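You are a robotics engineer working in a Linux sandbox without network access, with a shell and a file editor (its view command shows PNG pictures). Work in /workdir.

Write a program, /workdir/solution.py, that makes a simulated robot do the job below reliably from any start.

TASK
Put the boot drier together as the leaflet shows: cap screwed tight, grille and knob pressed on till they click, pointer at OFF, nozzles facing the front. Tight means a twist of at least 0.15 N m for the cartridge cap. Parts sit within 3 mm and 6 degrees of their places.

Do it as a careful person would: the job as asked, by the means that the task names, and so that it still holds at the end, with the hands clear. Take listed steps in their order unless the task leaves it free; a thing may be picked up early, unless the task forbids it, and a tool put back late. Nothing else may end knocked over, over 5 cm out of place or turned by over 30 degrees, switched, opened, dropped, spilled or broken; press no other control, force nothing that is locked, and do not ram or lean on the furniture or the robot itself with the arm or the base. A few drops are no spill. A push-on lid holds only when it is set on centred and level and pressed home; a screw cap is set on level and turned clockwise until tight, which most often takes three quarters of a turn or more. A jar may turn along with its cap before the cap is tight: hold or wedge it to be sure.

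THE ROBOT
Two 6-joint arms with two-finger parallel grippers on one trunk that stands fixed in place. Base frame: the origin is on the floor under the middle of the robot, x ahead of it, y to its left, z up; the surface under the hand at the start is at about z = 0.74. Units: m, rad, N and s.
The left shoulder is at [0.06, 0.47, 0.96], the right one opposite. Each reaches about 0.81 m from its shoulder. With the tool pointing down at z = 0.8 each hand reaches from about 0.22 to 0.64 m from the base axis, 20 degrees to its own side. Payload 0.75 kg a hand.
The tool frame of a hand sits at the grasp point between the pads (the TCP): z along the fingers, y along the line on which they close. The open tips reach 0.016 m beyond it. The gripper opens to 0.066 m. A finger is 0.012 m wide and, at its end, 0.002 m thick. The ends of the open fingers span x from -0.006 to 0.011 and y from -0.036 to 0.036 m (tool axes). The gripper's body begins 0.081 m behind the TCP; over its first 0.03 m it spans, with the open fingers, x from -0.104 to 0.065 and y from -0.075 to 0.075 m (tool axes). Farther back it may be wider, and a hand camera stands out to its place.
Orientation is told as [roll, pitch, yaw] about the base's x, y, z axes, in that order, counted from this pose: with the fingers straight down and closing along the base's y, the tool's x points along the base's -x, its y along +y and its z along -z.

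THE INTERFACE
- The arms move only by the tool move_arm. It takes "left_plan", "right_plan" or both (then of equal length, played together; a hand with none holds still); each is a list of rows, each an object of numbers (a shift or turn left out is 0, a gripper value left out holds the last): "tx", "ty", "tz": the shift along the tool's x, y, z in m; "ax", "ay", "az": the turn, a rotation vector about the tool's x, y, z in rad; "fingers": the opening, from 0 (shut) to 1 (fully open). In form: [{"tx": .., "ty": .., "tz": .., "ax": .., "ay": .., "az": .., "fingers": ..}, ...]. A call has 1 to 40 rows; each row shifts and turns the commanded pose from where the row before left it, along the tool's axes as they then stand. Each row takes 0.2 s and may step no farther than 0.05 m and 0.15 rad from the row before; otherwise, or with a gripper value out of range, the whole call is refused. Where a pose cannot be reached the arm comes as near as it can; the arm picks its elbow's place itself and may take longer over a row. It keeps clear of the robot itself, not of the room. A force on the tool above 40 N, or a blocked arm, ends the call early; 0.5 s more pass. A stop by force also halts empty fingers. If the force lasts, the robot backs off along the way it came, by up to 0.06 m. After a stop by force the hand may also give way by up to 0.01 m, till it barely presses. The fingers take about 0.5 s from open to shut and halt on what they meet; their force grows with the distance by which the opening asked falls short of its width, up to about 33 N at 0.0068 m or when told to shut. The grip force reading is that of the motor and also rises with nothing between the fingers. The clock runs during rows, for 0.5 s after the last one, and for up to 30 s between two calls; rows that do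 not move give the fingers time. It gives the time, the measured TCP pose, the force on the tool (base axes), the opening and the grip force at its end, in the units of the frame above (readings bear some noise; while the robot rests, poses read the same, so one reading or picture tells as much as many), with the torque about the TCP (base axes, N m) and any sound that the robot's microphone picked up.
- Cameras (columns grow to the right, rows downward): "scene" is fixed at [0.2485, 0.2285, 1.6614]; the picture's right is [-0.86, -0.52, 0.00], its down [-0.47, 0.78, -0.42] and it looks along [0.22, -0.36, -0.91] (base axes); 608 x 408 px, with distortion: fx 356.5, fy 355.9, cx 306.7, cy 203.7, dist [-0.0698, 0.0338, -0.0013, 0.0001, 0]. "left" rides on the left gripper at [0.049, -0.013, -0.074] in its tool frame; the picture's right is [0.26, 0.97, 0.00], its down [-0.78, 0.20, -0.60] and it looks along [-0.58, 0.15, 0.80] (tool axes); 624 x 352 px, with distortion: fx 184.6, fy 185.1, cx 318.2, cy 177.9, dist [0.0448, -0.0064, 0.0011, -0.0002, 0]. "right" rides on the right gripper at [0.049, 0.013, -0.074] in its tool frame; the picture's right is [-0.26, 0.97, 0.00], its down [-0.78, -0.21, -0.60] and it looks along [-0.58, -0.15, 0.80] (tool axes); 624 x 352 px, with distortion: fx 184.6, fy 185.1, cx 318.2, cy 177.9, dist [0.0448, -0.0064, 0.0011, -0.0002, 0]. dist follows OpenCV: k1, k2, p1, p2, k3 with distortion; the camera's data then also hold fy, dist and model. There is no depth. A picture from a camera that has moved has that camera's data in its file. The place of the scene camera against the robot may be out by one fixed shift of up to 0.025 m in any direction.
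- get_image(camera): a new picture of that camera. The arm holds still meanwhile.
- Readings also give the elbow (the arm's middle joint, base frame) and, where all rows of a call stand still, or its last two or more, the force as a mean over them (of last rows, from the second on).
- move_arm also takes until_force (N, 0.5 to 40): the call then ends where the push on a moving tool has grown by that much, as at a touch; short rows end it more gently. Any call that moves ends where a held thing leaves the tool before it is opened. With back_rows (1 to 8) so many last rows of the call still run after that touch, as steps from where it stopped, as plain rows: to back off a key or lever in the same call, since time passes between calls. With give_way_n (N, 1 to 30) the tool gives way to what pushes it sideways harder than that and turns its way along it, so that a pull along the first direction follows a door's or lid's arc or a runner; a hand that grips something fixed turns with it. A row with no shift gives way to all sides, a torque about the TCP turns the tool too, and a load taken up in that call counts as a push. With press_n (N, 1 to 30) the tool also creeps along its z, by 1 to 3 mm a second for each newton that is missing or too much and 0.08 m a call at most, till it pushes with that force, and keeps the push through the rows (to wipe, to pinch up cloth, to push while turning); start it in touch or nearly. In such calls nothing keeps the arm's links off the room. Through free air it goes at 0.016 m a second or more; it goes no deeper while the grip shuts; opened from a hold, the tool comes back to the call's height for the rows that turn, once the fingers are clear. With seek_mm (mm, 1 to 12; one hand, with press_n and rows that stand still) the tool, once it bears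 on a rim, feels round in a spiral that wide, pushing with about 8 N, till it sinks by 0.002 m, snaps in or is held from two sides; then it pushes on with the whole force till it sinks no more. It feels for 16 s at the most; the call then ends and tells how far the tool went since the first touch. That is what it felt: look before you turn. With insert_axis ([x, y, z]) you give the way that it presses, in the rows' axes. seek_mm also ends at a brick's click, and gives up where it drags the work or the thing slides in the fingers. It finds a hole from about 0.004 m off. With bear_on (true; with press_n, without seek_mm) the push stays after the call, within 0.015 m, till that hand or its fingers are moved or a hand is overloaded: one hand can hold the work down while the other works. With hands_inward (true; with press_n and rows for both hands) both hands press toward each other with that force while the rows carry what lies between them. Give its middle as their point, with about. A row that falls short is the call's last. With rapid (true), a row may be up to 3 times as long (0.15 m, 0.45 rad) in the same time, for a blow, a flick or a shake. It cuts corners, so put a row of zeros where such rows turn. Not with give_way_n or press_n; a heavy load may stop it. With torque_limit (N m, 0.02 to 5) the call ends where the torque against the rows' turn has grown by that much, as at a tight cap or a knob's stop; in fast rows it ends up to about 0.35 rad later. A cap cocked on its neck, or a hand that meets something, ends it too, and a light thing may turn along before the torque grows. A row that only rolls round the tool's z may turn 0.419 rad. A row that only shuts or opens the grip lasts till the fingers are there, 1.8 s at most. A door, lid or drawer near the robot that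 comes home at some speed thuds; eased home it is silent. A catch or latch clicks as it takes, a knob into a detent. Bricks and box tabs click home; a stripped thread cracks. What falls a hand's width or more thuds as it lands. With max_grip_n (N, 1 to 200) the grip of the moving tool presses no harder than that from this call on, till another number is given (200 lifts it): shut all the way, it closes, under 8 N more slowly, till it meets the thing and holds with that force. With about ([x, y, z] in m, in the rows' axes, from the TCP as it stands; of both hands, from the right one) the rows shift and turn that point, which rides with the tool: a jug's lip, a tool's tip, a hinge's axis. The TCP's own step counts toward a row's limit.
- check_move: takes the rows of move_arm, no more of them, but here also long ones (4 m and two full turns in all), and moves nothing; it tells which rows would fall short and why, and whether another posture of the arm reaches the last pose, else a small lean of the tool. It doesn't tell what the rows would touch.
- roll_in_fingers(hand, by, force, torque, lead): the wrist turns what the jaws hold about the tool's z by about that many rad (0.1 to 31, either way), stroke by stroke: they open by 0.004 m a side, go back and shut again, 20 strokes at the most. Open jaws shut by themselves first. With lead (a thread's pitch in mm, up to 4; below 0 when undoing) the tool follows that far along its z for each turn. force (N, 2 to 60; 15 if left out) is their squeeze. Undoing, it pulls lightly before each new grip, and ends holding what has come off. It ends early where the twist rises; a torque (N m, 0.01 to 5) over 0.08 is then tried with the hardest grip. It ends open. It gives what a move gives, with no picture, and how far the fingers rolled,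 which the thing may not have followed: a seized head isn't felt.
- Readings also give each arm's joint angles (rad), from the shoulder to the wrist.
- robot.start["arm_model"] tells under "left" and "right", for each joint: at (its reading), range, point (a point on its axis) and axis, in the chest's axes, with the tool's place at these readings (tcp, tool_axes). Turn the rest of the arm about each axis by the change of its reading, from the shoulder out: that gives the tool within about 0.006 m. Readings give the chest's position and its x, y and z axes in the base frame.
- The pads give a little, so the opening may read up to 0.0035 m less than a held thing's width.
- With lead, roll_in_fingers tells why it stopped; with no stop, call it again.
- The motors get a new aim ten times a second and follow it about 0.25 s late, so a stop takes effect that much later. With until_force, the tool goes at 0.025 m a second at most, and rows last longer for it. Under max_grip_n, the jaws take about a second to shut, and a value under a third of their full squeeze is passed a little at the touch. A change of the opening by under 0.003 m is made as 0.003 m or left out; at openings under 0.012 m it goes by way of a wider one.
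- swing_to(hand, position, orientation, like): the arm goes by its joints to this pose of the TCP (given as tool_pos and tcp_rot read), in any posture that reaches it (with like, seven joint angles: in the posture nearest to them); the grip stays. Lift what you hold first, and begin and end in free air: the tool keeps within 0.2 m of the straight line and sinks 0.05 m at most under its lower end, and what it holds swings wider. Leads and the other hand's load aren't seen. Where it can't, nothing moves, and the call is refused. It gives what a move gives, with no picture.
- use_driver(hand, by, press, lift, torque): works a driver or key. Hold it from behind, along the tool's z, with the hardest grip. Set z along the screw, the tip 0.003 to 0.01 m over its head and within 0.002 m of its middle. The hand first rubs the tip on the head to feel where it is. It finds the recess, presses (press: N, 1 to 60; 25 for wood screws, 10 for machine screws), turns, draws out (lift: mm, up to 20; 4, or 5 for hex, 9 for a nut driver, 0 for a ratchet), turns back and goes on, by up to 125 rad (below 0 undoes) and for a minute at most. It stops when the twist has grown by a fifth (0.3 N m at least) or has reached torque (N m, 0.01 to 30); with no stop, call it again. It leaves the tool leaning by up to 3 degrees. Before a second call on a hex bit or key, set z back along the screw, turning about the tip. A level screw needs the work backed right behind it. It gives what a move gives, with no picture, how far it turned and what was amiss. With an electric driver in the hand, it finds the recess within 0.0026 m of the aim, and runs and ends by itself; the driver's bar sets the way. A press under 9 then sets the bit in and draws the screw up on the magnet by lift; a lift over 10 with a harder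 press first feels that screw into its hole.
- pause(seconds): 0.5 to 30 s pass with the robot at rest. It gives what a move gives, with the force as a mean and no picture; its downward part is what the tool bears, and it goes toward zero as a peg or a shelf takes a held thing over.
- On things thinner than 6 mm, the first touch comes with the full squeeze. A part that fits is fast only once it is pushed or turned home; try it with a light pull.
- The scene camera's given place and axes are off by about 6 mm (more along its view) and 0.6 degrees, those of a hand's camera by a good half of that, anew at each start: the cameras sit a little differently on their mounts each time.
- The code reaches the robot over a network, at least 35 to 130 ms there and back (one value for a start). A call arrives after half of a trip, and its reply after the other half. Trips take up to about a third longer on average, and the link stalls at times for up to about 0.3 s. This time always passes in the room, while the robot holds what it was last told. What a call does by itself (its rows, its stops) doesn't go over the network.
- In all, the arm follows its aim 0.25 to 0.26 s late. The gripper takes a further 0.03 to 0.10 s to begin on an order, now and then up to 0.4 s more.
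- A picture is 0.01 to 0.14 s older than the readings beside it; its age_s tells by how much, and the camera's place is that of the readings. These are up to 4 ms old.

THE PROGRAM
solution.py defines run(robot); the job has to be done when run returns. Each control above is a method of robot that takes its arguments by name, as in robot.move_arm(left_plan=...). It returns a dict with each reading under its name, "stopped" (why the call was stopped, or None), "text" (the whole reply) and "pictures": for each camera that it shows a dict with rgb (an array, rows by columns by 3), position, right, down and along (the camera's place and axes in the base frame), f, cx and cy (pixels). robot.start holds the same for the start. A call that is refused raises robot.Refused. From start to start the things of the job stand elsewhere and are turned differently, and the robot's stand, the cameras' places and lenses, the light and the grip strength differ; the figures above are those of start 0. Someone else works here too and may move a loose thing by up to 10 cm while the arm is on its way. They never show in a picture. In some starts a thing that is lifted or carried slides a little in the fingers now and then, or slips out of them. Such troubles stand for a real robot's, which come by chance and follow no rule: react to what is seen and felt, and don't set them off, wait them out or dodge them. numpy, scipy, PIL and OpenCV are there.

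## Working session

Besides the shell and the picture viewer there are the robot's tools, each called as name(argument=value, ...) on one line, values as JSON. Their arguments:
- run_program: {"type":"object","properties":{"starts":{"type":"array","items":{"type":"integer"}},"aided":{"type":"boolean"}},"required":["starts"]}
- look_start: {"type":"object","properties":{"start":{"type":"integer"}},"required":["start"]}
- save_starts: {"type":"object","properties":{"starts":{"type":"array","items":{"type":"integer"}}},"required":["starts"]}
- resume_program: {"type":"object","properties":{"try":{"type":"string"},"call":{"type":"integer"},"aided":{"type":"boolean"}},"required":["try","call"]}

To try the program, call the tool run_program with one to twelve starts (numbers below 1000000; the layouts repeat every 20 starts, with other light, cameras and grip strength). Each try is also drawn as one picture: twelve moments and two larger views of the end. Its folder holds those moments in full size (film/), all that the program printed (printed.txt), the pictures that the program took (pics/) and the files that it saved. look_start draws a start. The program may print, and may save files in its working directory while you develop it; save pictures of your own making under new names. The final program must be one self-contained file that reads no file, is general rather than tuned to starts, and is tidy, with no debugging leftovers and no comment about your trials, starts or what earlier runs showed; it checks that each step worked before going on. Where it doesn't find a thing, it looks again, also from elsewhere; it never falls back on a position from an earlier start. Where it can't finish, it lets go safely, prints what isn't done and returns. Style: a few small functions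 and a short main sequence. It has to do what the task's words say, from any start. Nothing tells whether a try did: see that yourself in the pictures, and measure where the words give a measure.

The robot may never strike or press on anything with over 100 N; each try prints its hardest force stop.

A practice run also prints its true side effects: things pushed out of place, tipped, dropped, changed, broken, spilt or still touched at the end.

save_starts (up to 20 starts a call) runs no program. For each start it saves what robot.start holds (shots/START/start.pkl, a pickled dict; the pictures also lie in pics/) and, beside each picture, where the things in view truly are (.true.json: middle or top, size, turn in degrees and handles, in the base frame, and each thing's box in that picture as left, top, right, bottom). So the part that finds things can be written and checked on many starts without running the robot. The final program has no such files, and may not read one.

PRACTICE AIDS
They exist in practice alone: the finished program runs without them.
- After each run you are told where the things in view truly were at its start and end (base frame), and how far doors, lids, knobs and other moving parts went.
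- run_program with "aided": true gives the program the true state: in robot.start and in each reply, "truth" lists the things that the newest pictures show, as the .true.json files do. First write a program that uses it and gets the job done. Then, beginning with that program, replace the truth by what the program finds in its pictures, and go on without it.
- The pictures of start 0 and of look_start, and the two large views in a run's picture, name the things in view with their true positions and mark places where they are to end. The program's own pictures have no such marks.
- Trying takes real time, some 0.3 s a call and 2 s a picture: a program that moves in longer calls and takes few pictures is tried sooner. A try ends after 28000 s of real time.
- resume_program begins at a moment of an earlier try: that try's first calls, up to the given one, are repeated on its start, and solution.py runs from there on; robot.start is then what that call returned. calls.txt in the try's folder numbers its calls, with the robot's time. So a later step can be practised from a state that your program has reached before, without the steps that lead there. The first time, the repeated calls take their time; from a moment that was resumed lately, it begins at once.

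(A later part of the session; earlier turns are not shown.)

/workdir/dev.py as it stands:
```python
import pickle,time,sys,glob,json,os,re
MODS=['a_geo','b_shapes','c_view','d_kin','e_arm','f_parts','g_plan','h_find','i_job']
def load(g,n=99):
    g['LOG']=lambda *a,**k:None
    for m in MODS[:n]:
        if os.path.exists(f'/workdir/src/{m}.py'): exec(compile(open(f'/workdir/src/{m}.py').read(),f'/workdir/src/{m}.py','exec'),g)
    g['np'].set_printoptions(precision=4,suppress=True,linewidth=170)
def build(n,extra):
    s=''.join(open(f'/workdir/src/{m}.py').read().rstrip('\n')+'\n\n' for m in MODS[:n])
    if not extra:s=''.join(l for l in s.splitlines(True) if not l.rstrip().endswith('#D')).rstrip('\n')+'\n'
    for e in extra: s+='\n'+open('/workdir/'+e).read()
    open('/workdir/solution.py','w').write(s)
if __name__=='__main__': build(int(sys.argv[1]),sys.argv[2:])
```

```bash
cd /workdir; cat src/g_plan.py src/h_find.py
```

```text
# ---------------------------------------------------------------- planning

TIP = np.array([2.0, 0, 13]) * MM  # where the fingers pinch, in the tool frame
LEANS = np.array([0, 8, -8, 15, -15, 22, -22, 28, -28, 35, -35, 42, 50, 58]) * DEG  # positive: the camera's side is low
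REACH = 0.582  # of the wrist from the shoulder, on the way
STANDOFF = 70 * MM
STROKE = 180 * DEG  # of the wrist, in screwing
STAND = np.array([0.187, 0.842])  # x and z within which the robot keeps its hands off its own stand
NO_POINTS = np.zeros((0, 3))


def cloud(*cuts, layers=12):
    """Points on a solid that is given by its cuts (z, x0, x1, y0, y1), in layers so many mm apart."""
    points = []
    for a, b in zip(cuts, cuts[1:]):
        for z, x0, x1, y0, y1 in np.linspace(a, b, int(abs(b[0] - a[0]) / layers) + 2):
            layer = lattice(*(np.linspace(u, v, int((v - u) / 12) + 2) for u, v in ((x0, x1), (y0, y1))), [z])
            points.append(layer[np.isin(layer[:, 0], (x0, x1)) | np.isin(layer[:, 1], (y0, y1)) | (z == cuts[0][0])])
    return np.concatenate(points) * MM


FINGER = np.concatenate([cloud((16.7, -2.5, 7, 0, 3), (-28, -19, 22, 4.5, 21), layers=4),
                         cloud((-28, -19, 22, 4.5, 21), (-42, -24, 27, 5.5, 25), (-53, -27, 27, 7, 26),
                               (-77, -20, 17, 7, 28))])
BODY = np.concatenate([
    cloud((-77, -26, 13, -75, 75), (-106, -26, 13, -75, 75)),
    cloud((-94, -92, -80, -22, 22), (-118, -104, -26, -22, 22), (-140, -80, -60, -22, 22)),
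    cloud((-71, 48, 58, -24, 24), (-84, 14, 66, -24, 24), (-96, 14, 58, -24, 24)),
    cloud((-115, -28, 22, -20, 20), (-150, -32, 32, -32, 32), (-215, -36, 36, -36, 36))])


def gaps(points, blocks):
    """Each point's distance to the nearest of the boxes."""
    frames, halves = blocks
    middle = points.mean(0)
    near = norm(np.maximum(np.abs(frames[:, :3] @ np.r_[middle, 1]) - halves, 0)) < norm(points - middle).max() + 0.04
    beyond = np.abs(frames[near, :3, :3] @ points.T + frames[near, :3, 3:]) - halves[near, :, None]
    distance = np.sqrt((np.maximum(beyond, 0) ** 2).sum(1)) + np.minimum(beyond.max(1), 0)
    return distance.min(0, initial=0.04)


def room(arm, q, blocks, opening, load=NO_POINTS):
    """How far the hand with its forearm, and the fingers with their load, are from the boxes."""
    T, finger = arm.tool(q), FINGER + [0, opening / 2, 0]
    fingers = np.concatenate([finger, finger * [1, -1, 1]])
    forearm = np.linspace(apply(T, -UP * HAND), apply(arm.mount, elbow_at(q)), 10)
    stand = (apply(arm.shoulder @ forward(q), np.concatenate([fingers, BODY]))[:, ::2] - STAND).max(1).min()
    return (min(gaps(apply(T, BODY), blocks).min(), gaps(forearm, (blocks[0], blocks[1] + 0.035)).min()),
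            min(gaps(apply(T, np.concatenate([fingers, load])), blocks).min(), stand))


def strain(q):
    """How awkward a posture is."""
    if q[2] < 0.6 or q[4] < 0.35 or abs(q[3]) > 1.4 or (q < LIMITS[0] + 0.08).any() or (q > LIMITS[1] - 0.08).any():
        return np.inf
    return 0.6 * max(0.0, (0.95 - q[2]) / 0.35) ** 2 + max(0.0, 0.8 - q[4]) + 0.3 * max(0.0, abs(q[5]) - 2)


def on_drier(T):
    return T[2, 3] > TOP / 4


def backed(T, distance=STANDOFF):
    return T @ pose(-UP * distance)


def lifted(q, rise):
    """The posture with the hand higher, drawn in as far as the arm's reach needs."""
    T = forward(q)
    wrist = T[:3, 3] - HAND * T[:3, 2]
    z = min(wrist[2] + rise, 0.45)
    reach = np.clip(norm(wrist) - 0.1 * rise, REACH, REACH + 0.01)
    share = min(1.0, np.sqrt(reach ** 2 - z ** 2) / norm(wrist[:2]))
    return inverse(pose(np.r_[wrist[:2] * share, z] - wrist) @ T)


def route(arm, start, end, blocks, opening, load=NO_POINTS):
    """A path between two postures that keeps clear of the boxes, or None."""
    def corners(q):
        return apply(arm.tool(q), np.array([[0, 0, 0.015], [-0.1, 0, -0.1], [0.06, 0, -0.08]]))

    def clear(qa, qb):
        for q in between(qa, qb, 15 * MM, 0.1):
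            needed = np.min([gap + 0.1 * norm(corners(q) - at).max() for gap, at in ends], 0).clip(None, 20 * MM)
            if q[4] < 0.2 or (room(arm, q, blocks, opening, load) < needed).any():
                return False
        return True

    def vias(q):
        found = [(0, q)]
        for rise in (0.03, 0.06, 0.1, 0.15, 0.2, 0.25, 0.3):
            if clear(q, lifted(q, rise)):
                found.append((rise, lifted(q, rise)))
        return found

    ends = [(np.minimum(gap, 0.5 * gap) - 3 * MM, corners(q)) for q in (start, end)
            for gap in [np.array(room(arm, q, blocks, opening, load))]]
    if clear(start, end):
        return [end]
    pairs = sorted(itertools.product(vias(start), vias(end)), key=lambda pair: pair[0][0] + pair[1][0])
    for (_, up), (_, down) in pairs:
        if clear(up, down):
            return [up, down, end]
    for (_, up), (_, down) in pairs[::-1][:8]:
        middle = (up + down) / 2 * [1, 0, 0, 0, 0, 1] + [0, -0.4, 1.6, 0, 1.9, 0]
        if clear(up, middle) and clear(middle, down):
            return [up, middle, down, end]


class Grip:
    """A way to hold a part: the tool's pose in the part's frame, and the opening to come with."""

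    def __init__(self, angle, width, place, cost, lean, spare):
        aside, ahead, height = place
        self.width, self.lean, self.open = width, lean, min(width + spare, WIDE)
        self.pinch = flat(0, 0, angle * DEG) @ pose((aside, ahead, height + 4 * MM * np.sin(abs(lean))))
        self.pose = self.pinch @ pose(R=rot(1, -lean) @ DOWN) @ pose(-TIP)
        self.cost = cost + (lean / 0.55) ** 2 + (aside / 0.03) ** 2 + 1.5 * (spare < 10 * MM)
        self.desc = 'angle %d w %.0f h %.0f aside %.0f ahead %.0f lean %.0f open %.0f' % (angle, width / MM, height / MM, aside / MM, ahead / MM, lean / DEG, self.open / MM)  #D


def grips_for(part):
    """All ways to hold the part, the plainest first."""
    itself = boxes(block(np.eye(4), part.size))
    grips = [Grip(angle + flip, width * MM, np.multiply(place, MM), cost, lean, spare * MM)
             for angle, width, place, cost in part.grips for flip in (0, 180) for lean in LEANS for spare in (16, 8)]
    return sorted((grip for grip in grips if gaps(apply(grip.pose, BODY), itself).min() > 6 * MM),
                  key=lambda grip: grip.cost)


class Carry:
    """One move of a part: which arm, how it holds it, and the part's pose at the end."""

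    def __init__(self, cost=np.inf, part=None, arm=None, grip=None, goal=None):
        self.cost, self.part, self.arm, self.grip, self.goal = cost, part, arm, grip, goal


class Planner:
    """Finds ways to move one part among the rest."""

    def __init__(self, arms, scene, part, *ignored):
        self.arms, self.scene, self.part = arms, scene, part
        self.blocks, self.grips, self.known = scene.blocks(part, *ignored), grips_for(part), {}

    def rate(self, arm, T, opening, rise, taking=False):
        """How awkward it is to leave the part with the tool at T, or to take it, which needs more room."""
        key = arm.hand, opening, rise, taking, np.rint(T * 1e5).astype(int).tobytes()
            poses = [backed(T, gap) for gap in np.linspace(0, STANDOFF, 5)] + [raised(T, rise)]
            postures = [arm.joints(P) for P in poses]
            cost, tight = max(map(strain, postures)), 0
            for q in postures:
                if cost < np.inf:
                    body, fingers = np.array(room(arm, q, self.blocks, opening)) / MM
                    cost = cost if body > 5 and fingers > (-3 if taking else -1) else np.inf
                    tight = max(tight, 1 - body / 30, 2 - body / 10, taking * max(0.7 - fingers / 8, 1 - fingers / 3))
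            self.known[key] = cost + 2 * tight ** 2

    def taking(self, arm, grip, start):
        T = start @ grip.pose
        failures = sum(hand == arm.hand and norm(untwist(inv(tried) @ T) * [5, 5, 5, 1, 1, 1]) < 0.12
                       for hand, tried in self.part.failed)
        return self.rate(arm, T, grip.open, 20 * MM, taking=True) + 2 * failures

    def leaving(self, arm, grip, goal):
        """The cost of the best of the turns at which the part looks the same, and its pose."""
        screwing = self.part.fastening == "screw" and on_drier(goal)
        if screwing and grip.lean:
            return np.inf, goal
        rated = []
        for k in range(self.part.turns):
            T = goal @ flat(0, 0, 2 * np.pi * k / self.part.turns)
            rated.append((max(self.rate(arm, T @ flat(0, 0, turn) @ grip.pose, grip.width + 8 * MM, self.part.depth + 25 * MM)
                              for turn in span(STROKE / 2 * screwing, STROKE / 4)), T))
        return min(rated, key=lambda pair: pair[0])

    def pressing(self):
        """The arm and the grip with which shut fingertips get over the part's middle most upright."""
        grips = [Grip(angle, 0, (0, 0, self.part.size[2] + 8 * MM), 0, lean, 0)
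                 for angle in range(0, 360, 15) for lean in LEANS]
        return min(itertools.product(self.arms, grips), key=lambda pair: 3 * pair[1].cost + self.rate(
            pair[0], self.part.pose @ pair[1].pose, WIDE, 30 * MM))

    def passable(self, arm, grip, start, goal):
        ends = (raised(start, 20 * MM), raised(goal, self.part.depth + 25 * MM))
        return route(arm, *(arm.joints(T @ grip.pose) for T in ends), self.blocks,
                     grip.width, apply(inv(grip.pose), self.part.corners))

    def direct(self, start, goal, most=np.inf, choices=None):
        """The best single carry from start to goal that costs less than most."""
        best = Carry(most)
        for grip, arm in choices or itertools.product(self.grips, self.arms):
            cost = grip.cost + (self.taking(arm, grip, start) if grip.cost < best.cost else 0)
            if cost < best.cost:
                more, T = self.leaving(arm, grip, goal)
                if cost + more < best.cost and self.passable(arm, grip, start, T):
                    best = Carry(cost + more, self.part, arm, grip, T)
        return best if best.arm else Carry()

    def free_poses(self, shun=()):
        """Poses of the part on free places of the bench, the roomiest first, away from the points to shun."""
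        points = lattice(span(0.28, 0.02), span(0.2, 0.02), [0.0])
        free = np.minimum(self.scene.elbow_room(points, self.part), -apply(inv(self.scene.leaflet), points)[:, 1])
        free[apply(inv(self.scene.front), points)[:, 1] < 15 * MM] = 0
        for point in shun:
            free[norm(points[:, :2] - point) < 0.15] = 0
        for _ in range(12):
            spot = points[free.argmax()]
            free[norm(points - spot) < 0.05] = 0
            for yaw in np.arange(0, 360 / self.part.turns, 22.5) * DEG:
                corners = apply(flat(*spot[:2], yaw, 0.02), self.part.corners)
                if gaps(corners, self.blocks).min() > 12 * MM and apply(inv(self.scene.front), corners)[:, 1].min() > -10 * MM:
                    yield flat(*spot[:2], yaw)

    def best_few(self, rate):
        """The cheapest pairs of a grip and an arm by that rating, with their costs; some for each arm."""
        few = []
        for arm in self.arms:
            rated = sorted(((grip.cost + rate(arm, grip), grip, arm) for grip in self.grips), key=lambda r: r[0])
            few += [r for r in rated[:16] if r[0] < np.inf]
        return sorted(few, key=lambda r: r[0])

    def ends(self, goal):
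        """The best ways to take the part where it is, and to leave it at the goal."""
        return (self.best_few(lambda arm, grip: self.taking(arm, grip, self.part.pose)),
                self.best_few(lambda arm, grip: self.leaving(arm, grip, goal)[0]))

    def aside(self, shun):
        """The best carry to a free place away from the points to shun."""
        firsts = [(grip, arm) for _, grip, arm in self.best_few(lambda arm, grip: self.taking(arm, grip, self.part.pose))]
        return cheapest(self.direct(self.part.pose, T, np.inf, firsts) for T in self.free_poses(shun) if firsts)

    def stopover(self, goal, most=np.inf):
        """The first of two carries to the goal by way of a free place, if both cost less than most."""
        start, best = self.part.pose, Carry(most)
        firsts, seconds = ([(grip, arm) for _, grip, arm in few] for few in self.ends(goal))
        for T in self.free_poses() if firsts and seconds else []:
            second = self.direct(T, goal, best.cost, seconds)
            first = self.direct(start, T, best.cost - second.cost, firsts) if second.arm else Carry()
            if first.arm:
                best = Carry(first.cost + second.cost, self.part, first.arm, first.grip, first.goal)
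        return best if best.arm else Carry()


def cheapest(carries):
    return min(carries, key=lambda carry: carry.cost, default=Carry())


def making_room(arms, scene, part, place):
    """The best move for one of the loose parts that keep the hand from this part or from its place."""
    def cost_without(others):
        pairs = itertools.product(*Planner(arms, scene, part, *others).ends(place))
        return min((a[0] + b[0] + 3 * (a[2] is not b[2]) for a, b in pairs), default=99)

    ends = np.array([part.pose[:2, 3], place[:2, 3]])
    near = [other for other in scene.others(part)
            if not (other.fitted or other.amiss) and norm(ends - other.pose[:2, 3]).min() < 0.16]
    least = cost_without(near)
    for other in list(near):
        if cost_without(set(near) - {other}) < least + 1:
            near.remove(other)
    return cheapest(Planner(arms, scene, other).aside(ends) for other in near)


def next_carry(arms, scene, parts):
    """The best next move for one of these like parts: to its place, to a better start, or making room."""
    places = [scene.drier @ part.place for part in parts]
    planners = [Planner(arms, scene, part) for part in parts]
    best = cheapest(planner.direct(planner.part.pose, place) for planner in planners for place in places)
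    for planner, place in itertools.product(planners, places):
        if best.cost > 2.5:
            best = cheapest([best, planner.stopover(place, best.cost - 0.5)])
    for part, place in zip(parts, places):
        if best.cost > 5:
            best = cheapest([best, making_room(arms, scene, part, place)])
    if not best.arm:
        raise Trouble("there is no way to get the " + parts[0].name + " to its place")
    return best

# ---------------------------------------------------------------- finding the drier

LOOSE = [20 * MM] * 3 + [0.1] * 3


def facing(x, y, yaw, lean, height=0.24):
    """A tool pose at that height from which the point x, y of the bench is in good view.

    At yaw 0 the camera looks to the back; angles are in degrees.
    """
    R = rot(2, (90 + yaw) * DEG) @ rot(1, -lean * DEG) @ DOWN
    return pose(np.array([x, y, 0]) + R[:, 2] * height / R[2, 2], R)


def search_drier(view, around, reach, turn):
    """The drier's best fit within so much of a pose; None if it is not in view."""
    guesses = [around @ flat(0, 0, yaw) for yaw in span(turn, 4 * DEG)]
    shifts = lattice(span(reach, 5 * MM), span(reach, 5 * MM), span(15 * MM, 15 * MM))
    likely = likely_poses([view], BASE, guesses, shifts, keep=6, blur=2.5, cull=reach < 0.06)
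    fit = best_fit(view, BASE, likely, LOOSE, reaches=(8, 6, 4, 3, 2, 2))
    return fit if fit.score > 0.5 and fit.count > 120 else None


def first_sight(arm):
    """Looks for the drier ahead of the robot, and moves the arm's frame onto it."""
    for x, y, turn in ((0.42, 0, 12), (0.34, 0, 12), (0.5, 0, 24), (0.42, 0.12, 44), (0.42, -0.12, 44)):
        ahead = flat(x, y, -90 * DEG)
        arm.follow([arm.joints(ahead @ facing(-0.13 * arm.side, -0.01, -10 * arm.side, 5, 0.33))])
        picture = arm.picture()
        fit = search_drier(arm.view(picture), ahead, 0.13, turn * DEG)
        if fit:
            camera = inv(fit.pose) @ arm.view(picture).camera
            arm.mount = inv(flat(*fit.pose[:2, 3], yaw_of(fit.pose))) @ arm.mount
            return picture, (arm.q, camera, fit.weight)
    raise Trouble("the drier's base is not to be seen")


def tour(arm):
    """Calibrates the arm on the drier while it takes pictures of its side of the bench."""
    picture, sighting = first_sight(arm)
    shots, sightings = [(picture, arm.q)], [sighting]
    arm.calibrate(sightings)
    for x, y, yaw, lean in ((0.1, -0.1, 0, -5), (0.2, -0.05, 40, 0), (0.2, 0.03, 90, 5), (0.03, 0.13, 55, 18),
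                            (0.18, 0.14, 0, 8), (0.15, 0.02, -60, -10)):
        T = facing(-x * arm.side, y, -yaw * arm.side, lean)
        q = lifted(arm.joints(T), 0)
        arm.follow([q])
        shots.append((arm.picture(), arm.q))
        view = arm.view(*shots[-1])
        fit = search_drier(view, np.eye(4), 0.04, 4 * DEG)
        if fit:
            sightings.append((arm.q, inv(fit.pose) @ view.camera, fit.weight))
            arm.calibrate(sightings)
    sightings = []
    for picture, q in shots:
        view = arm.view(picture, q)
        fit = Fit(view, BASE, np.eye(4), LOOSE, reaches=(5, 3, 2, 2))
        if fit.score > 0.6 and fit.count > 120:
            sightings.append((q, inv(fit.pose) @ view.camera, fit.weight))
    arm.calibrate(sightings)
    bench = lattice(span(0.3, 0.01), span(0.15, 0.01), [0])
    views = [arm.view(*shot) for shot in shots]
    arm.wood = np.median(np.concatenate([view.lookup(view.hue(), bench[view.sees(bench, DECK)]) for view in views]), 0)
    return [arm.view(*shot) for shot in shots]


# ---------------------------------------------------------------- finding the parts

CELL = 4 * MM
LAYER = 10 * MM
AREA = span(0.4, CELL), np.arange(-0.24, 0.3, CELL)


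def surest(finds):
    return max(finds, key=lambda find: find[0])


def best_views(views, shape, T, screens, count):
    """The views that show most of the shape at T."""
    points = apply(T, shape.a[::max(1, len(shape.a) // 40)])
    worth = [view.sees(points, screens).mean() / norm(points.mean(0) - view.camera[:3, 3]) for view in views]
    return [views[k] for k in np.argsort(worth)[::-1][:count] if worth[k] > 0]


def agreement(views, shape, T, slack, screens, pivot=np.eye(4), reaches=(3, 2, 2)):
    """How well the shape at T fits the views, from 0 to 1, and its pose by all of them."""
    fits = [Fit(view, shape, T, slack, screens, reaches, pivot) for view in views]
    worth = np.array([fit.score * fit.count for fit in fits])
    step = worth @ [untwist(inv(T) @ fit.pose) for fit in fits] / (worth.sum() + 1e-9) if fits else np.zeros(6)
    return worth.sum() / (sum(fit.count for fit in fits) + 8), T @ twist(step)


def find_leaflet(views, scene):
    """The leaflet's pose; without a good fit, it is taken to stand right behind the drier."""
    screens, middle = scene.screens(), flat(0, 0.19)
    views = best_views(views, LEAFLET, middle, screens, 6)
    likely = likely_poses(views, LEAFLET, [middle @ flat(0, 0, yaw) for yaw in span(9 * DEG, 3 * DEG)],
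                          lattice(span(0.2, 8 * MM), span(0.08, 6 * MM), [0]), screens, blur=3, cull=False)
    score, T = surest(agreement(views, LEAFLET, T, [6 * MM, 6 * MM, MM, 0.003, 0.003, 0.03], screens) for T in likely)
    LOG('leaflet %.2f' % score, T[:2, 3] * 1000)  #D
    return T if score > 0.36 else flat(0, 0.13)


def colour_space(views, scene):
    """For every cell above the bench, how grey, green and orange it looks from all sides."""
    cells = lattice(*AREA, np.arange(17) * LAYER).astype(np.float32)
    total, count = 0, 0.3
    for view in views:
        behind = view.shows(apply(inv(view.camera), apply(scene.drier, DECK)))
        vivid = view.colour_maps().max(2, initial=0, where=[False, True, True])
        weight = view.clear() * np.maximum(1 - behind, vivid)
        image = np.dstack([view.colour_maps() * weight[..., None], weight])
        seen = in_batches(lambda some: view.lookup(image, some), cells, 20000)
        total, count = total + seen[:, :3], count + seen[:, 3:]
    return (total / count).reshape(len(AREA[0]), len(AREA[1]), -1, 3)


def coloured_like(space, part, rest):
    """For every place on the bench: how well the part, resting so, matches the colours, and at which turn."""
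    body, ways = apply(rest, part.shape.samples(48)), circle(1, 0, n=16)
    half = np.abs(body).max(0) + 12 * MM
    rim = np.clip(ways * half * 1.25, -half, half)
    points, weights = np.r_[body, rim], np.r_[np.full(len(body), 0.6 / len(body)), np.full(len(rim), -0.4 / len(rim))]
    padded = np.pad(space[..., part.colour], [(40, 40), (40, 40), (0, 0)])
    yaws, (nx, ny) = part.yaws(rest), space.shape[:2]
    merit = np.zeros((len(yaws), nx, ny), np.float32)
    for layer, yaw in zip(merit, yaws):
        for (i, j, k), weight in zip(np.rint(points @ rot(2, yaw).T / [CELL, CELL, LAYER]).astype(int), weights):
            layer += weight * padded[40 + i:40 + i + nx, 40 + j:40 + j + ny, np.clip(k, 0, space.shape[2] - 1)]
    return merit.max(0).ravel(), yaws[merit.argmax(0)].ravel()


def match(views, part, T, rest, screens):
    """How well the part, resting so near T, fits the views, and its pose; one that was lost may be aslant."""
    for _ in range(2 * (part.lost_at is not None and not (upright(T) and T[2, 3] < TOP / 2))):
        _, T = agreement(views, part.shape, T, [4 * MM] * 3 + [0.1] * 3, screens, inv(rest), (6, 4, 3, 2))
    return agreement(views, part.shape, T, [2 * MM, 2 * MM, MM, 0.005, 0.005, 0.1], screens, inv(rest))


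def find_on_bench(views, space, scene, part, rest):
    """How sure it is that the part rests so on a free piece of the bench, and its likeliest pose there."""
    places, screens = lattice(*AREA, [0]), scene.screens(part)
    merit, yaws = coloured_like(space, part, rest)
    merit[scene.elbow_room(places, part) < part.size.min() / 2 - 4 * MM] = -1
    long = np.abs(apply(rest, part.corners)[:, :2]).max() > 0.07
    turns = lattice(span(6 * DEG, 2 * DEG), [0, np.pi]).sum(1) if long else part.yaws(rest)
    best = 0, None
    for _ in range(8):
        k = merit.argmax()
        if 0.4 + merit[k] > max(0.5, best[0] + 0.35):
            guesses = [flat(*places[k, :2], yaws[k] + turn) @ rest for turn in turns]
            near = best_views(views, part.shape, guesses[0], screens, 4)
            for T in likely_poses(near, part.shape, guesses, lattice(*[span(12 * MM, 2 * MM)] * 2, [0]), screens, keep=2):
                score, T = match(near, part, T, rest, screens)
                best = surest([best, (score * min(1, 0.4 + merit[k]) * (1 if abs(T[0, 3]) < 0.34 else 0.7), T)])
        merit[norm(places - places[k]) < 25 * MM] = -1
    return best


def find_on_deck(views, scene, part, rest):
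    """How sure it is that the lost part has come to rest so on the drier's deck, and its likeliest pose there."""
    deck, screens = raised(scene.drier, TOP), scene.screens(part)
    shifts = lattice(span(0.132, CELL), span(0.076, CELL), [0]) @ deck[:3, :3].T
    shifts = shifts[norm((deck[:3, 3] + shifts - part.lost_at)[:, :2]) < 0.11]
    for other in scene.others(part):
        shifts = shifts[gaps(deck[:3, 3] + shifts + UP * 10 * MM, boxes(block(other.pose, other.size))) > 0] if len(shifts) else shifts
    if not len(shifts):
        return 0, None
    near = best_views(views, part.shape, pose(shifts.mean(0)) @ deck, screens, 4)
    guesses = [deck @ flat(0, 0, yaw) @ rest for yaw in part.yaws(rest)]
    return surest(match(near, part, T, rest, screens)
                  for T in likely_poses(near, part.shape, guesses, shifts, keep=5, blur=2, cull=False))


def find_missing(views, scene):
    """Looks in the views for all parts whose place is not known, the large ones first."""
    space = colour_space(views, scene)
    for part in sorted(scene.parts, key=lambda part: -part.size.prod()):
        if part.pose is None:
            finds = [find_on_bench(views, space, scene, part, np.eye(4))]
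            if part.lost_at is not None and finds[0][0] < 0.7:
                finds += [find_on_bench(views, space, scene, part, rest) for rest in part.rests[1:]]
                finds += [find_on_deck(views, scene, part, rest) for rest in part.rests]
            score, T = surest(finds)
            LOG('  find', part.name, '%.2f' % score, T is not None and np.r_[fm(T), T[2, 2]], (np.array([f[0] for f in finds]) * 100).astype(int), pic=T is not None and part.lost_at is not None and (views[-1], part, T, 'find'))  #D
            if score > 0.47:
                part.pose, part.lost_at = T, None
```

```bash
cd /workdir; cat src/i_job.py; cat t9.py
```

```text
# ---------------------------------------------------------------- getting about and looking

def travel(arm, scene, q):
    """Takes the hand, and what it holds, to the posture q by a clear way."""
    load = apply(arm.held, arm.part.corners) if arm.part else NO_POINTS
    path = route(arm, arm.q, q, scene.blocks(arm.part), arm.opening, load)
    insist(arm, arm.follow(path) if path else "there is no clear way")


def insist(arm, stopped):
    """Makes sure that a move went through and that the hand still holds its part."""
    if arm.part and arm.opening < max(arm.grip.width - 5 * MM, 1.5 * MM):
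        part, arm.part = arm.part, None
        part.pose = arm.tool() @ arm.held
        part.lose()
        raise Trouble("the " + part.name + " is not in the fingers")
    if stopped:
        raise Trouble("the " + arm.hand + " hand stopped: " + stopped)


def resting(arm):
    return np.array([-0.25 * arm.side, -0.55, 1.75, 0, 1.85, -0.25 * arm.side])


def make_way(arms, scene, busy=None):
    for arm in arms:
        if arm is not busy and np.abs(arm.q - resting(arm)).max() > 0.15:
            travel(arm, scene, resting(arm))


def look_at(arms, scene, point, yaw):
    """A view of a point of the bench from about that direction; None if no hand gets there."""
    blocks = scene.blocks()
    for height, turn, lean, arm in itertools.product((0.17, 0.22, 0.28), (0, 30, -30), (0, 15, -15),
                                                     sorted(arms, key=lambda arm: arm.side * point[0])):
        q = arm.joints(facing(*point[:2], yaw + turn, lean, height))
        if strain(q) < 1 and min(room(arm, q, blocks, WIDE)) > 25 * MM and route(arm, arm.q, q, blocks, arm.opening):
            try:
                make_way(arms, scene, arm)
                travel(arm, scene, q)
                return arm.look()
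            except Trouble as trouble:
                print("Looking from elsewhere:", trouble)
                return None


def search(arms, scene, views):
    """Looks for the parts whose place is not known: where they were last, then all over the bench."""
    last = [(part.lost_at, yaw) for part in scene.parts if part.lost_at is not None for yaw in (0, 80, -80)]
    everywhere = [(point, yaw) for yaw in (0, 80) for point in lattice(span(0.24, 0.16), (-0.11, 0.11))]
    for k, (point, yaw) in enumerate(last + everywhere):
        if all(part.pose is not None for part in scene.parts):
            return
        view = look_at(arms, scene, point, yaw)
        views = views[-13:] + [view] * bool(view)
        view and SEARCH(view, arms, scene)  #D
        if len(views) > 1:
            find_missing(views, scene)


def survey(arms, scene):
    """Calibrates both arms and finds the leaflet and the parts."""
    views = []
    for arm in arms:
        arm.follow([resting(arm)])
    for arm in arms:
        views += tour(arm)
        arm.follow([resting(arm)])
    front = np.mean([apply(arm.mount @ inv(arm.shoulder), [0.165, 0, BENCH]) for arm in arms], 0)
    scene.stand = flat(*front[:2], np.arctan2(*(arms[1].mount - arms[0].mount)[1::-1, 3]))
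    scene.leaflet = find_leaflet(views, scene)
    find_missing(views, scene)
    search(arms, scene, views)
    scene.mark_front()


def sight_part(view, scene, part, reach):
    """Corrects the part's pose by a close view; it is lost if the view doesn't show it there."""
    screens, middle = scene.screens(part), pose(apply(part.pose, UP * part.size[2] / 2) * [1, 1, 0] + UP * part.pose[2, 3])
    turns = span(0 if part.turns == ROUND and upright(part.pose) else 8 * DEG, 4 * DEG)
    guesses = likely_poses([view], part.shape, [middle @ flat(0, 0, turn) @ inv(middle) @ part.pose for turn in turns],
                           lattice(span(reach, MM), span(reach, MM), [0]), screens, blur=1.2)
    tilt = 0.005 if upright(part.pose) and not on_drier(part.pose) else 0.03
    fit = best_fit(view, part.shape, guesses, [0.01, 0.01, MM, tilt, tilt, 0.2 if len(turns) > 1 else 1e-3], screens,
                   pivot=inv(part.pose) @ middle)
    LOG('   sight %.2f %d' % (fit.score, fit.count), fm(inv(part.pose) @ fit.pose), pic=(view, part, fit.pose, 'sight'))  #D
    if fit.count > 25:
        if fit.score < 0.45:
            part.lose()
            raise Trouble("the " + part.name + " is no longer where it was")
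        part.pose = fit.pose


def sight_load(view, arm):
    """Corrects where the part sits in the fingers."""
    shape, T, pinch = arm.part.shape, arm.tool() @ arm.held, arm.grip.pinch
    spin = 0.15 if shape is KNOB else 0.02
    fit = Fit(view, shape, T, [1.5 * MM, 2 * MM, MM, 0.015, 0.015, spin], pivot=pinch, reaches=(6, 4, 3, 2, 2))
    tipped = [T @ pinch @ pose(R=rot(1, angle)) @ inv(pinch) for angle in span(20 * DEG, 5 * DEG)]
    slides = lattice(span(12 * MM, 1.5 * MM), [0], span(12 * MM, 1.5 * MM)) @ (T @ pinch)[:3, :3].T
    slid = best_fit(view, shape, likely_poses([view], shape, tipped, slides), [4 * MM, MM, 4 * MM, 0.02, 0.1, spin],
                    pivot=pinch)
    LOG('   held %.2f %d' % (fit.score, fit.count), fm(inv(T @ pinch) @ fit.pose @ pinch), 'slid %.2f %d' % (slid.score, slid.count), fm(inv(T @ pinch) @ slid.pose @ pinch), '!SLID' * (slid.score > fit.score + 0.06), pic=(view, arm.part, fit.pose, 'held'))  #D
    arm.held = inv(arm.tool()) @ (slid if slid.score > fit.score + 0.06 else fit).pose


def sight_drier(view, scene, part, T):
    """The drier's pose by a close view, most exact at the place of the part, which is now at T."""
    about, shape = pose(part.place[:3, 3] + UP * part.depth), scene.assembly()
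    screens = np.concatenate([apply(T, part.shape.triangles), scene.screens(part, fitted=False)])
    guesses = likely_poses([view], shape, [scene.drier], lattice(*[span(4 * MM, MM)] * 3), screens, blur=1.0)
    fit = best_fit(view, shape, [scene.drier] + guesses, [2 * MM] * 3 + [0.008] * 3, screens, pivot=about)
    LOG('   drier %.2f %d' % (fit.score, fit.count), fm(inv(scene.drier @ about) @ fit.pose @ about))  #D
    if fit.score < 0.5 and fit.count > 60:
        guesses = [scene.drier @ flat(0, 0, yaw) for yaw in span(12 * DEG, 2 * DEG)]
        likely = likely_poses([view], shape, guesses, lattice(span(0.1, 3 * MM), span(0.1, 3 * MM), [0]), screens)
        moved = best_fit(view, shape, likely, [0.01, 0.01, 2 * MM, 0.008, 0.008, 0.1], screens, pivot=about)
        LOG('   !drier moved? %.2f %d' % (moved.score, moved.count), fm(inv(scene.drier) @ moved.pose))  #D
        if moved.score > fit.score + 0.15:
            fit = moved
            scene.move_drier(flat(*fit.pose[:2, 3], yaw_of(fit.pose)))
    return fit.pose


def offset_from_place(view, scene, part, place):
    """Finds a part near a place on the drier; gives its shifts and turns from that place."""
    home = sight_drier(view, scene, part, part.pose) @ place
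    screens, shifts = scene.screens(part), lattice(*[span(6 * MM, 1.5 * MM)] * 2, span(part.depth + 2 * MM, 2 * MM))
    spin = 0.1 if part.turns < ROUND else 1e-3
    fit = Fit(view, part.shape, home, [MM] * 3 + [0.015, 0.015, spin], screens)
    other = best_fit(view, part.shape, likely_poses([view], part.shape, [home], shifts, screens) + [home],
                     [4 * MM] * 3 + [0.1, 0.1, spin], screens, reaches=(6, 4, 3, 2, 2))
    LOG('   after %.2f %d' % (fit.score, fit.count), fm(inv(home) @ fit.pose), 'other %.2f %d' % (other.score, other.count), fm(inv(home) @ other.pose), pic=(view, part, fit.pose, 'after'))  #D
    fit = other if other.score > fit.score + 0.1 else fit
    part.pose = fit.pose
    return untwist(inv(home) @ fit.pose) if fit.score > 0.4 else np.full(6, np.inf)


def in_place(arm, scene, part, high=0.0, turn=5 * DEG):
    """Whether the part is in its place, or that high above it; in doubt it looks again from farther off."""
    for again in (False, True):
        if again:
            arm.line(backed(arm.tool(), 25 * MM))
        off = offset_from_place(arm.look(), scene, part, raised(part.place, high))
        if norm(off[:2]) < 3 * MM and off[2] < 2.5 * MM and norm(off[3:5]) < 4.5 * DEG and abs(off[5]) < turn:
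            return True
    return False


# ---------------------------------------------------------------- handling a part

def take(arm, scene, part, grip):
    """Closes in on the part in short steps, looking before each, then grips and lifts it."""
    arm.jaws(grip.open)
    travel(arm, scene, arm.joints(backed(part.pose @ grip.pose)))
    for gap, reach in ((52, 12), (34, 4), (16, 4), (0, 4)):
        sight_part(arm.look(), scene, part, reach * MM)
        T = backed(part.pose @ grip.pose, gap * MM)
        insist(arm, arm.line(T) if gap else arm.settle(T, backed(T, 10 * MM), (2.5 * MM, 2 * MM), TIP))
        LOG('   at', gap, arm.miss(T) * 1000)  #D
    if norm(arm.miss(T, TIP)) > 6 * MM:
        raise Trouble("the hand doesn't get to the " + part.name)
    arm.jaws(0)
    LOG('   shut %.1f of %.1f' % (arm.opening / MM, grip.width / MM))  #D
    if not arm.holds(grip):
        arm.jaws(grip.open)
        part.lose()
        raise Trouble("the fingers missed the " + part.name)
    pinch = apply(inv(part.pose @ grip.pinch), apply(arm.tool(), TIP))
    centred = pose((part.pose @ grip.pinch)[:3, 1] * pinch[1]) @ part.pose
    arm.part, arm.grip, arm.held = part, grip, inv(arm.tool()) @ centred
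    insist(arm, arm.line(raised(arm.tool(), 20 * MM + part.depth * on_drier(part.pose))))


def draw_back(arm):
    """Opens the fingers a little and draws them back."""
    arm.jaws(arm.grip.width + 12 * MM)
    arm.line(backed(arm.tool()))


def let_go(arm):
    arm.part.pose, arm.part = arm.tool() @ arm.held, None
    draw_back(arm)


def height(arm, seat):
    """How far the part's foot is above where it would be with the tool at seat."""
    return arm.miss(seat, arm.held[:3, 3])[2]


def lower(arm, seat):
    """Lowers the part till it bears on something."""
    if height(arm, seat) > 7 * MM:
        arm.line(raised(seat, 4 * MM), 4 * MM, touching=True)
    arm.push(4, 4)
    LOG('   lower %.1f' % (height(arm, seat) / MM), arm.reply[arm.hand + '_wrist_force'])  #D
    insist(arm, None)


def set_down(arm, scene, goal):
    """Stands the part on the bench."""
    part = arm.part
    travel(arm, scene, arm.joints(raised(goal, 25 * MM) @ inv(arm.held)))
    sight_load(arm.look(), arm)
    T = goal @ inv(arm.held)
    insist(arm, arm.settle(raised(T, 7 * MM), raised(T, 17 * MM), (4 * MM, 3 * MM)))
    lower(arm, T)
    let_go(arm)
    part.pose = flat(*part.pose[:2, 3], yaw_of(part.pose))
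    sight_part(arm.look(), scene, part, 12 * MM)


def sight_seat(arm, scene):
    """The tool's pose with the held part home in its place, by a new look at both."""
    view, part = arm.look(), arm.part
    sight_load(view, arm)
    return sight_drier(view, scene, part, arm.tool() @ arm.held) @ part.place @ inv(arm.held)


def insert(arm, scene):
    """Brings the part over its place and feels it in; gives the tool's pose with the part home."""
    part = arm.part
    clear = part.depth + (23 if part.fastening == "screw" else 11) * MM
    travel(arm, scene, arm.joints(raised(scene.drier @ part.place, clear + 14 * MM) @ inv(arm.held)))
    seat = sight_seat(arm, scene)
    for _ in range(4):
        insist(arm, arm.line(raised(seat, clear)))
        seat = sight_seat(arm, scene)
        rim = raised(seat, part.depth)
        insist(arm, arm.settle(raised(rim, 3 * MM), raised(rim, 12 * MM), (0.8 * MM, 4 * MM), arm.held[:3, 3]))
        arm.line(raised(rim, -6 * MM), 3 * MM, touching=True, until_force=22)
        LOG('   dip', arm.miss(rim, arm.held[:3, 3]) * 1000, arm.reply[arm.hand + '_wrist_force'])  #D
        if height(arm, rim) > -2.5 * MM:
            arm.push(8, seek_mm=4)
            LOG('   seek', arm.miss(rim, arm.held[:3, 3]) * 1000)  #D
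        insist(arm, None)
        if height(arm, rim) < -2.5 * MM:
            if not part.fastening:
                lower(arm, seat)
            if part.fastening or height(arm, seat) < part.depth / 2:
                return seat
    raise Trouble("the " + part.name + " doesn't go in")


# ---------------------------------------------------------------- fastening

TWIST = 0.25  # N m; the cap is tight from 0.15 on


def press(arm, forces):
    """Presses down harder each time till something clicks."""
    for force in forces:
        if not arm.clicked:
            arm.push(force, 6)
            LOG('   press', force, arm.tool()[:3, 3] * 1000, arm.reply[arm.hand + '_wrist_force'], arm.clicked)  #D
    arm.push(2)


def straighten(arm, scene):
    """Turns the held part, loose in its place, till it points the right way."""
    for _ in range(3):
        home, now = sight_seat(arm, scene) @ arm.held, arm.tool() @ arm.held
        askew = yaw_of(inv(home) @ now)
        LOG('   askew %.1f' % (askew / DEG), fm(inv(home) @ now))  #D
        if abs(askew) < 1.5 * DEG or arm.clicked:
            return
        arm.line(now @ flat(0, 0, -askew) @ inv(arm.held), touching=True)


def press_on_top(arms, scene, part):
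    """Presses the loose part with shut fingertips on its middle; gives the arm that did it."""
    arm, grip = Planner(arms, scene, part).pressing()
    LOG('   on top', arm.hand, grip.desc)  #D
    make_way(arms, scene, arm)
    travel(arm, scene, arm.joints(backed(part.pose @ grip.pose, 50 * MM)))
    if not in_place(arm, scene, part, high=2 * MM, turn=(2.5 if part.turns == 1 else 4) * DEG):
        raise Trouble("the " + part.name + " doesn't sit right for pressing")
    T, arm.clicked = part.pose @ grip.pose, False
    arm.jaws(0)
    insist(arm, arm.settle(T, raised(T, 10 * MM), (1.2 * MM, 3 * MM), TIP))
    LOG('   from', arm.tool()[:3, 3] * 1000)  #D
    press(arm, (14, 22, 30, 30))
    arm.line(backed(T))
    arm.jaws(WIDE)
    return arm


def click_home(arms, arm, scene):
    """Presses the part on till it clicks: in the grip as hard as that holds, then from above."""
    part = arm.part
    for forces in ([6], [12]) if part.shape is KNOB else ([14, 22, 30],):
        if not arm.clicked:
            straighten(arm, scene)
            press(arm, forces)
    let_go(arm)
    if not arm.clicked:
        part.pose = scene.drier @ part.place
        arm = press_on_top(arms, scene, part)
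    if not arm.clicked:
        in_place(arm, scene, part)
        raise Trouble("the " + part.name + " doesn't click")
    return arm


def stroke(arm, scene, part, angle):
    """Takes a new hold on the cap, looking for it if the last hold failed, and turns it clockwise."""
    for _ in range(3):
        if not arm.holds(arm.grip):
            draw_back(arm)
            part.pose = sight_drier(arm.look(), scene, part, part.pose) @ part.place
        start = part.pose @ flat(0, 0, angle / 2) @ arm.grip.pose
        arm.jaws(arm.grip.width + 14 * MM)
        arm.follow([arm.joints(raised(start, 10 * MM))])
        arm.settle(start, raised(start, 10 * MM), (1.5 * MM, 3.5 * MM))
        arm.jaws(0)
        if arm.holds(arm.grip):
            return arm.roll(angle, TWIST if angle > 0 else 4 * TWIST)
    raise Trouble("the fingers don't get hold of the " + part.name)


def screw_tight(arm, scene, seat):
    """Turns the cap till it stands up to the twist in two holds; a cap that doesn't get down is undone."""
    part, arm.part = arm.part, None
    part.pose, part.amiss = seat @ arm.held, True
    turned, stops = arm.roll(STROKE / 2, TWIST) if seat[2, 2] < -np.cos(2.5 * DEG) else (0, 0)
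    for _ in range(9):
        if stops < 2:
            turn, stopped = stroke(arm, scene, part, 0.4 if stops else STROKE)
            turned, stops = turned + turn, (stops + 1) * stopped
    draw_back(arm)
    if not (in_place(arm, scene, part) and stops == 2):
        for _ in range(min(int(turned / STROKE) + 2, 5)):
            stroke(arm, scene, part, -STROKE)
        draw_back(arm)
        in_place(arm, scene, part)
        part.amiss = False
        raise Trouble("the " + part.name + " doesn't screw down")
    part.amiss = False


def fit_part(arms, arm, scene):
    """Puts the held part in its place, fastens it, and checks it."""
    part, arm.clicked = arm.part, False
    seat = insert(arm, scene)
    if part.fastening == "screw":
        screw_tight(arm, scene, seat)
    elif part.fastening == "click":
        part.amiss = not in_place(click_home(arms, arm, scene), scene, part, turn=6 * DEG)
    else:
        let_go(arm)
        if not in_place(arm, scene, part):
            raise Trouble("the " + part.name + " is not in its place")
    part.pose, part.fitted = scene.drier @ part.place, True


# ---------------------------------------------------------------- the job

def put_aside(arm, scene):
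    """Stands the held part on a free place of the bench."""
    insist(arm, arm.line(raised(arm.tool(), arm.part.depth + 20 * MM)))
    planner, here = Planner([arm], scene, arm.part), arm.tool() @ arm.held
    for spot in planner.free_poses():
        cost, goal = planner.leaving(arm, arm.grip, spot)
        if cost < 3 and planner.passable(arm, arm.grip, raised(here, -20 * MM), goal):
            return set_down(arm, scene, goal)


def free_hand(arm, scene):
    """Puts down what the hand holds, and draws it back from what it is near."""
    if arm.part:
        with contextlib.suppress(Trouble):
            put_aside(arm, scene)
    if arm.part:
        arm.push(4)
        let_go(arm)
    if min(room(arm, arm.q, scene.blocks(), arm.opening)) < 20 * MM:
        arm.jaws(arm.opening + 6 * MM)
        arm.line(backed(arm.tool(), 50 * MM))


def carry_out(arms, scene, carry, twins):
    """Takes a part, and fits it or stands it on the bench."""
    arm, part, attempt = carry.arm, carry.part, carry.part.pose @ carry.grip.pose
    LOG(part.name, arm.hand, carry.grip.desc, 'cost %.1f' % carry.cost, 'to', np.r_[carry.goal[:3, 3] * 1000, yaw_of(carry.goal) / DEG])  #D
    part.failed.append((arm.hand, attempt))
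    make_way(arms, scene, arm)
    take(arm, scene, part, carry.grip)
    if on_drier(carry.goal):
        twin = min(twins, key=lambda twin: norm(apply(scene.drier, twin.place[:3, 3]) - carry.goal[:3, 3]))
        twin.place, part.place = part.place, inv(scene.drier) @ carry.goal
        fit_part(arms, arm, scene)
    else:
        set_down(arm, scene, carry.goal)
    part.failed.pop()


def assemble(arms, scene, name):
    """Fits the parts of that name; after a mishap it frees the hands, looks for what is lost, and goes on."""
    for _ in range(12):
        parts = [part for part in scene.parts if part.name == name and not (part.fitted or part.amiss)]
        if not parts:
            return
        if any(part.pose is None for part in parts):
            search(arms, scene, [])
        if any(part.pose is None for part in parts):
            raise Trouble("the " + name + " is not to be found")
        SNAP(arms, scene)  #D
        carry = next_carry(arms, scene, parts)
        try:
            carry_out(arms, scene, carry, parts)
        except Trouble as trouble:
            print("Trying again:", trouble)
            SNAP(arms, scene)  #D
            for arm in arms:
                free_hand(arm, scene)
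            search(arms, scene, [])
    raise Trouble("the " + name + " could not be fitted")


def withdraw(arm, scene):
    """Leaves the hand empty and clear of everything."""
    for _ in range(3):
        with contextlib.suppress(Trouble):
            free_hand(arm, scene)
            return make_way([arm], scene)


def run(robot):
    robot = Spy(robot)  #D
    arms, scene = [Arm(robot, hand) for hand in ("left", "right")], Scene()
    try:
        survey(arms, scene)
        for name in dict.fromkeys(part.name for part in scene.parts):
            assemble(arms, scene, name)
    except Trouble as trouble:
        print("Stopped:", trouble)
    finally:  #D
        DUMP(arms, scene)  #D
    for arm in arms:
        withdraw(arm, scene)
    undone = [part.name for part in scene.parts if not part.fitted or part.amiss]
    print("Not done: " + ", ".join(undone) if undone else "The boot drier is put together.")
from dev import *
load(globals(),9)
import truth
class FR:
    def __init__(s,k):s.start=pickle.load(open(f'shots/{k}/start.pkl','rb'))
Arm.locate_eye=lambda s,p:None
KEY={'filter':'pleated air filter','grille':'filter grille','cartridge':'scent cartridge','cap':'cartridge cap','drip catcher':'drip catcher','knob':'timer knob','air duct':'air duct','brace':'duct brace','shoe nozzle':'shoe nozzle'}
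def setup(k):
    r=FR(k);arms=[Arm(r,h) for h in('left','right')];T=truth.things(k);b=[t for t in T if t['name']=='boot drier base'][0]
    B=flat(*b['centre'][:2],b['yaw']*DEG)
    for a in arms:a.mount=inv(B)@a.mount;a.q=resting(a)
    P=lambda t,y=0:inv(B)@flat(*t['centre'][:2],(t['yaw']+y)*DEG)
    sc=Scene();lf=[t for t in T if t['name']=='leaflet']
    front=np.mean([apply(arm.mount@inv(arm.shoulder),[0.165,0,BENCH]) for arm in arms],0)
    sc.stand=flat(*front[:2],np.arctan2(*(arms[1].mount-arms[0].mount)[1::-1,3]))
    used=[]
    for p in sc.parts:
        c=sorted([t for t in T if t['name']==KEY[p.name] and t not in used],key=lambda t:-t['centre'][1])
        if c:p.pose=P(c[0],17 if p.name=='knob' else 0);used.append(c[0])
    sc.leaflet=P(lf[0])@flat(0,-0.0825) if lf else flat(0,0.19)
    sc.mark_front()
    return arms,sc
def show(c): return '%s %s%+d%s%s%s %.1f'%(c.part.name[:4].strip() if ' ' not in c.part.name else c.part.name.split()[1][:4],c.arm.hand[0],round(c.grip.lean/DEG),'*'*int(abs(c.grip.pinch[:2,3]).max()>0.003),'' if on_drier(c.goal) else ' VIA%d,%d'%tuple(c.goal[:2,3]*1000),'',c.cost)
def culprit(c,sc):
    a=c.arm;B=sc.blocks(c.part);names=['bench','stand','L1','L2','R','wall','poster','leaflet','deck','neck','shaft']+[p.name for p in sc.others(c.part)];out=[]
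    for tag,T,op in(('take',c.part.pose@c.grip.pose,c.grip.open),('leave',c.goal@c.grip.pose,c.grip.width+0.008)):
        finger=FINGER+[0,op/2,0];F=np.concatenate([finger,finger*[1,-1,1]])
        for nm,P,lim in(('body',BODY,0.012),('fing',F,0.004)):
            for k,n in enumerate(names):
                g=min(gaps(apply(backed(T,x),P),(B[0][k:k+1],B[1][k:k+1])).min() for x in(0,0.0175,0.035))
                if g<lim and not(tag=='leave' and nm=='fing') and n!='bench':out.append('%s-%s-%s %.1f'%(tag,nm,n,g*1000))
    return ' ['+', '.join(out)+']' if out else ''
if __name__=='__main__':
  for k in map(int,sys.argv[1:]) if sys.argv[1:] else range(20):
    arms,sc=setup(k);s='%2d '%k;t=time.time()
    for p in sc.parts:
        if p.pose is None:s+='(no %s) '%p.name;p.pose=p.place;p.fitted=True
    for name in dict.fromkeys(p.name for p in sc.parts):
        for _ in range(6):
            parts=[p for p in sc.parts if p.name==name and not p.fitted]
            if not parts:break
            try:c=next_carry(arms,sc,parts)
            except Trouble:
                s+='NONE %s | '%name
                for p in parts:p.pose=p.place;p.fitted=True
                break
            if c.cost>1.5 or not on_drier(c.goal) or culprit(c,sc):s+=show(c)+culprit(c,sc)+' | '
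            c.part.pose=c.goal
            if on_drier(c.goal):
                twin=min(parts,key=lambda tw:norm(tw.place[:3,3]-c.goal[:3,3]));twin.place=c.part.place;c.part.place=c.goal;c.part.fitted=True
    print(s,'%.0fs'%(time.time()-t),flush=True)
```

```bash
cd /workdir; export OMP_NUM_THREADS=1 OPENBLAS_NUM_THREADS=1; (python3 t9.py 0 1 2 3 4 5 6 7 8 9 > o1.txt 2>&1 &) ; timeout 560 python3 t9.py 10 11 12 13 14 15 16 17 18 19 > o2.txt 2>&1; sleep 5; cat o1.txt o2.txt
```

```text
 0 gril l-15 VIA-200,-120 2.1 [take-fing-shoe nozzle 1.1] | cap l-15 VIA-280,120 0.4 | brac r+22* 2.9 | nozz r-8 VIA240,100 0.7 [take-fing-deck 1.9] |  40s
 1 (no cartridge) filt l+0* 9.5 [take-fing-L1 -2.3] | nozz l-8 VIA60,-140 1.6 | brac l-8* VIA-280,40 2.8 |  36s
 2 filt l+15* 4.1 [take-body-air duct 8.8] | catc r-15* 0.7 [take-fing-shoe nozzle 3.6] | brac r+0* VIA200,120 2.9 | nozz l-8 0.6 [take-fing-deck 3.8] |  26s
 3 filt l-22* 1.6 | duct l-28 VIA-280,120 1.2 | brac r+22* 2.0 |  26s
 4 nozz r+8 VIA280,20 0.4 |  24s
 5 gril l+15* 1.1 [take-fing-shoe nozzle 2.6] | brac l+22 1.5 |  8s
 6 gril l-15* 1.7 [take-fing-deck 0.8] | cap l-15 VIA-280,120 0.6 | brac l+0* VIA-280,120 3.1 |  17s
 7 gril l+0 VIA-160,-160 0.4 | duct l+35 1.7 | nozz l-15 VIA-280,-140 3.7 [take-fing-deck 3.7] | nozz l-35 1.7 |  21s
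 8 filt l-15* 1.5 | brac r+8* VIA280,-80 4.1 |  13s
 9 duct l+42 1.9 | nozz r+22 VIA280,-20 2.4 | nozz r-35 1.7 |  21s
10 brac l+0* VIA-280,0 2.6 | nozz l-8 2.2 [take-fing-deck 1.8] | nozz r-22 2.7 |  47s
11 duct l+15 VIA-280,40 1.9 |  43s
12 filt l+0* 2.2 [take-fing-cartridge 1.3] | brac l+0* VIA-280,-40 2.8 |  11s
13  7s
14 filt l-22* 1.9 | brac r-8* VIA280,0 2.8 | nozz l+0 VIA-240,20 0.6 | nozz r-8 3.3 |  58s
15 gril l-8* VIA-140,-140 3.7 [take-fing-shoe nozzle 0.7] | gril r+15 0.6 [take-fing-deck 2.0] | cap l+0 0.7 [take-fing-shoe nozzle 1.6] | nozz l+0 VIA-220,-120 2.7 [take-fing-deck 3.4] | nozz l-35 1.6 |  38s
16 brac r+8* VIA280,0 2.8 | nozz l-15 0.9 [take-fing-deck 3.6] |  13s
17 gril l+35* 1.6 | cap l-8 VIA-280,-20 0.2 | catc r-8* 1.2 [take-fing-R 1.1] | brac r-22* 1.7 | nozz r-15 3.3 |  33s
18 brac l+0* VIA-220,-60 3.0 | nozz r+15 2.9 [take-fing-deck 0.9] |  40s
19 gril l+28* 1.8 | cart l-28 3.6 [take-fing-deck 1.6] | brac r-8 VIA160,-180 2.2 | brac r-35* 1.9 |  15s
```

```bash
cd /workdir; python3 dev.py 9 dbg.py; cat lg.py; ls runs | tail -3
```

```text
import sys,re
# lg.py RUN name [regex to hide]
L=open(f'/workdir/runs/{sys.argv[1]}/log.txt').read().split('\n');on=False;hide=sys.argv[3] if len(sys.argv)>3 else r' (at|sight|settle) '
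for l in L:
    if re.match(r' *\d+ \w.* (left|right) angle',l):on=re.search(sys.argv[2],l[:20])
    if on and not re.search(hide,l):print(re.sub(r' +',' ',l).replace('[ ','[').replace(' ]',']').replace('; the commanded pose is now the measured one',';M').replace('(the readings are from after the stop)','')[:210])
025_start134
026_start125
027_start122
```

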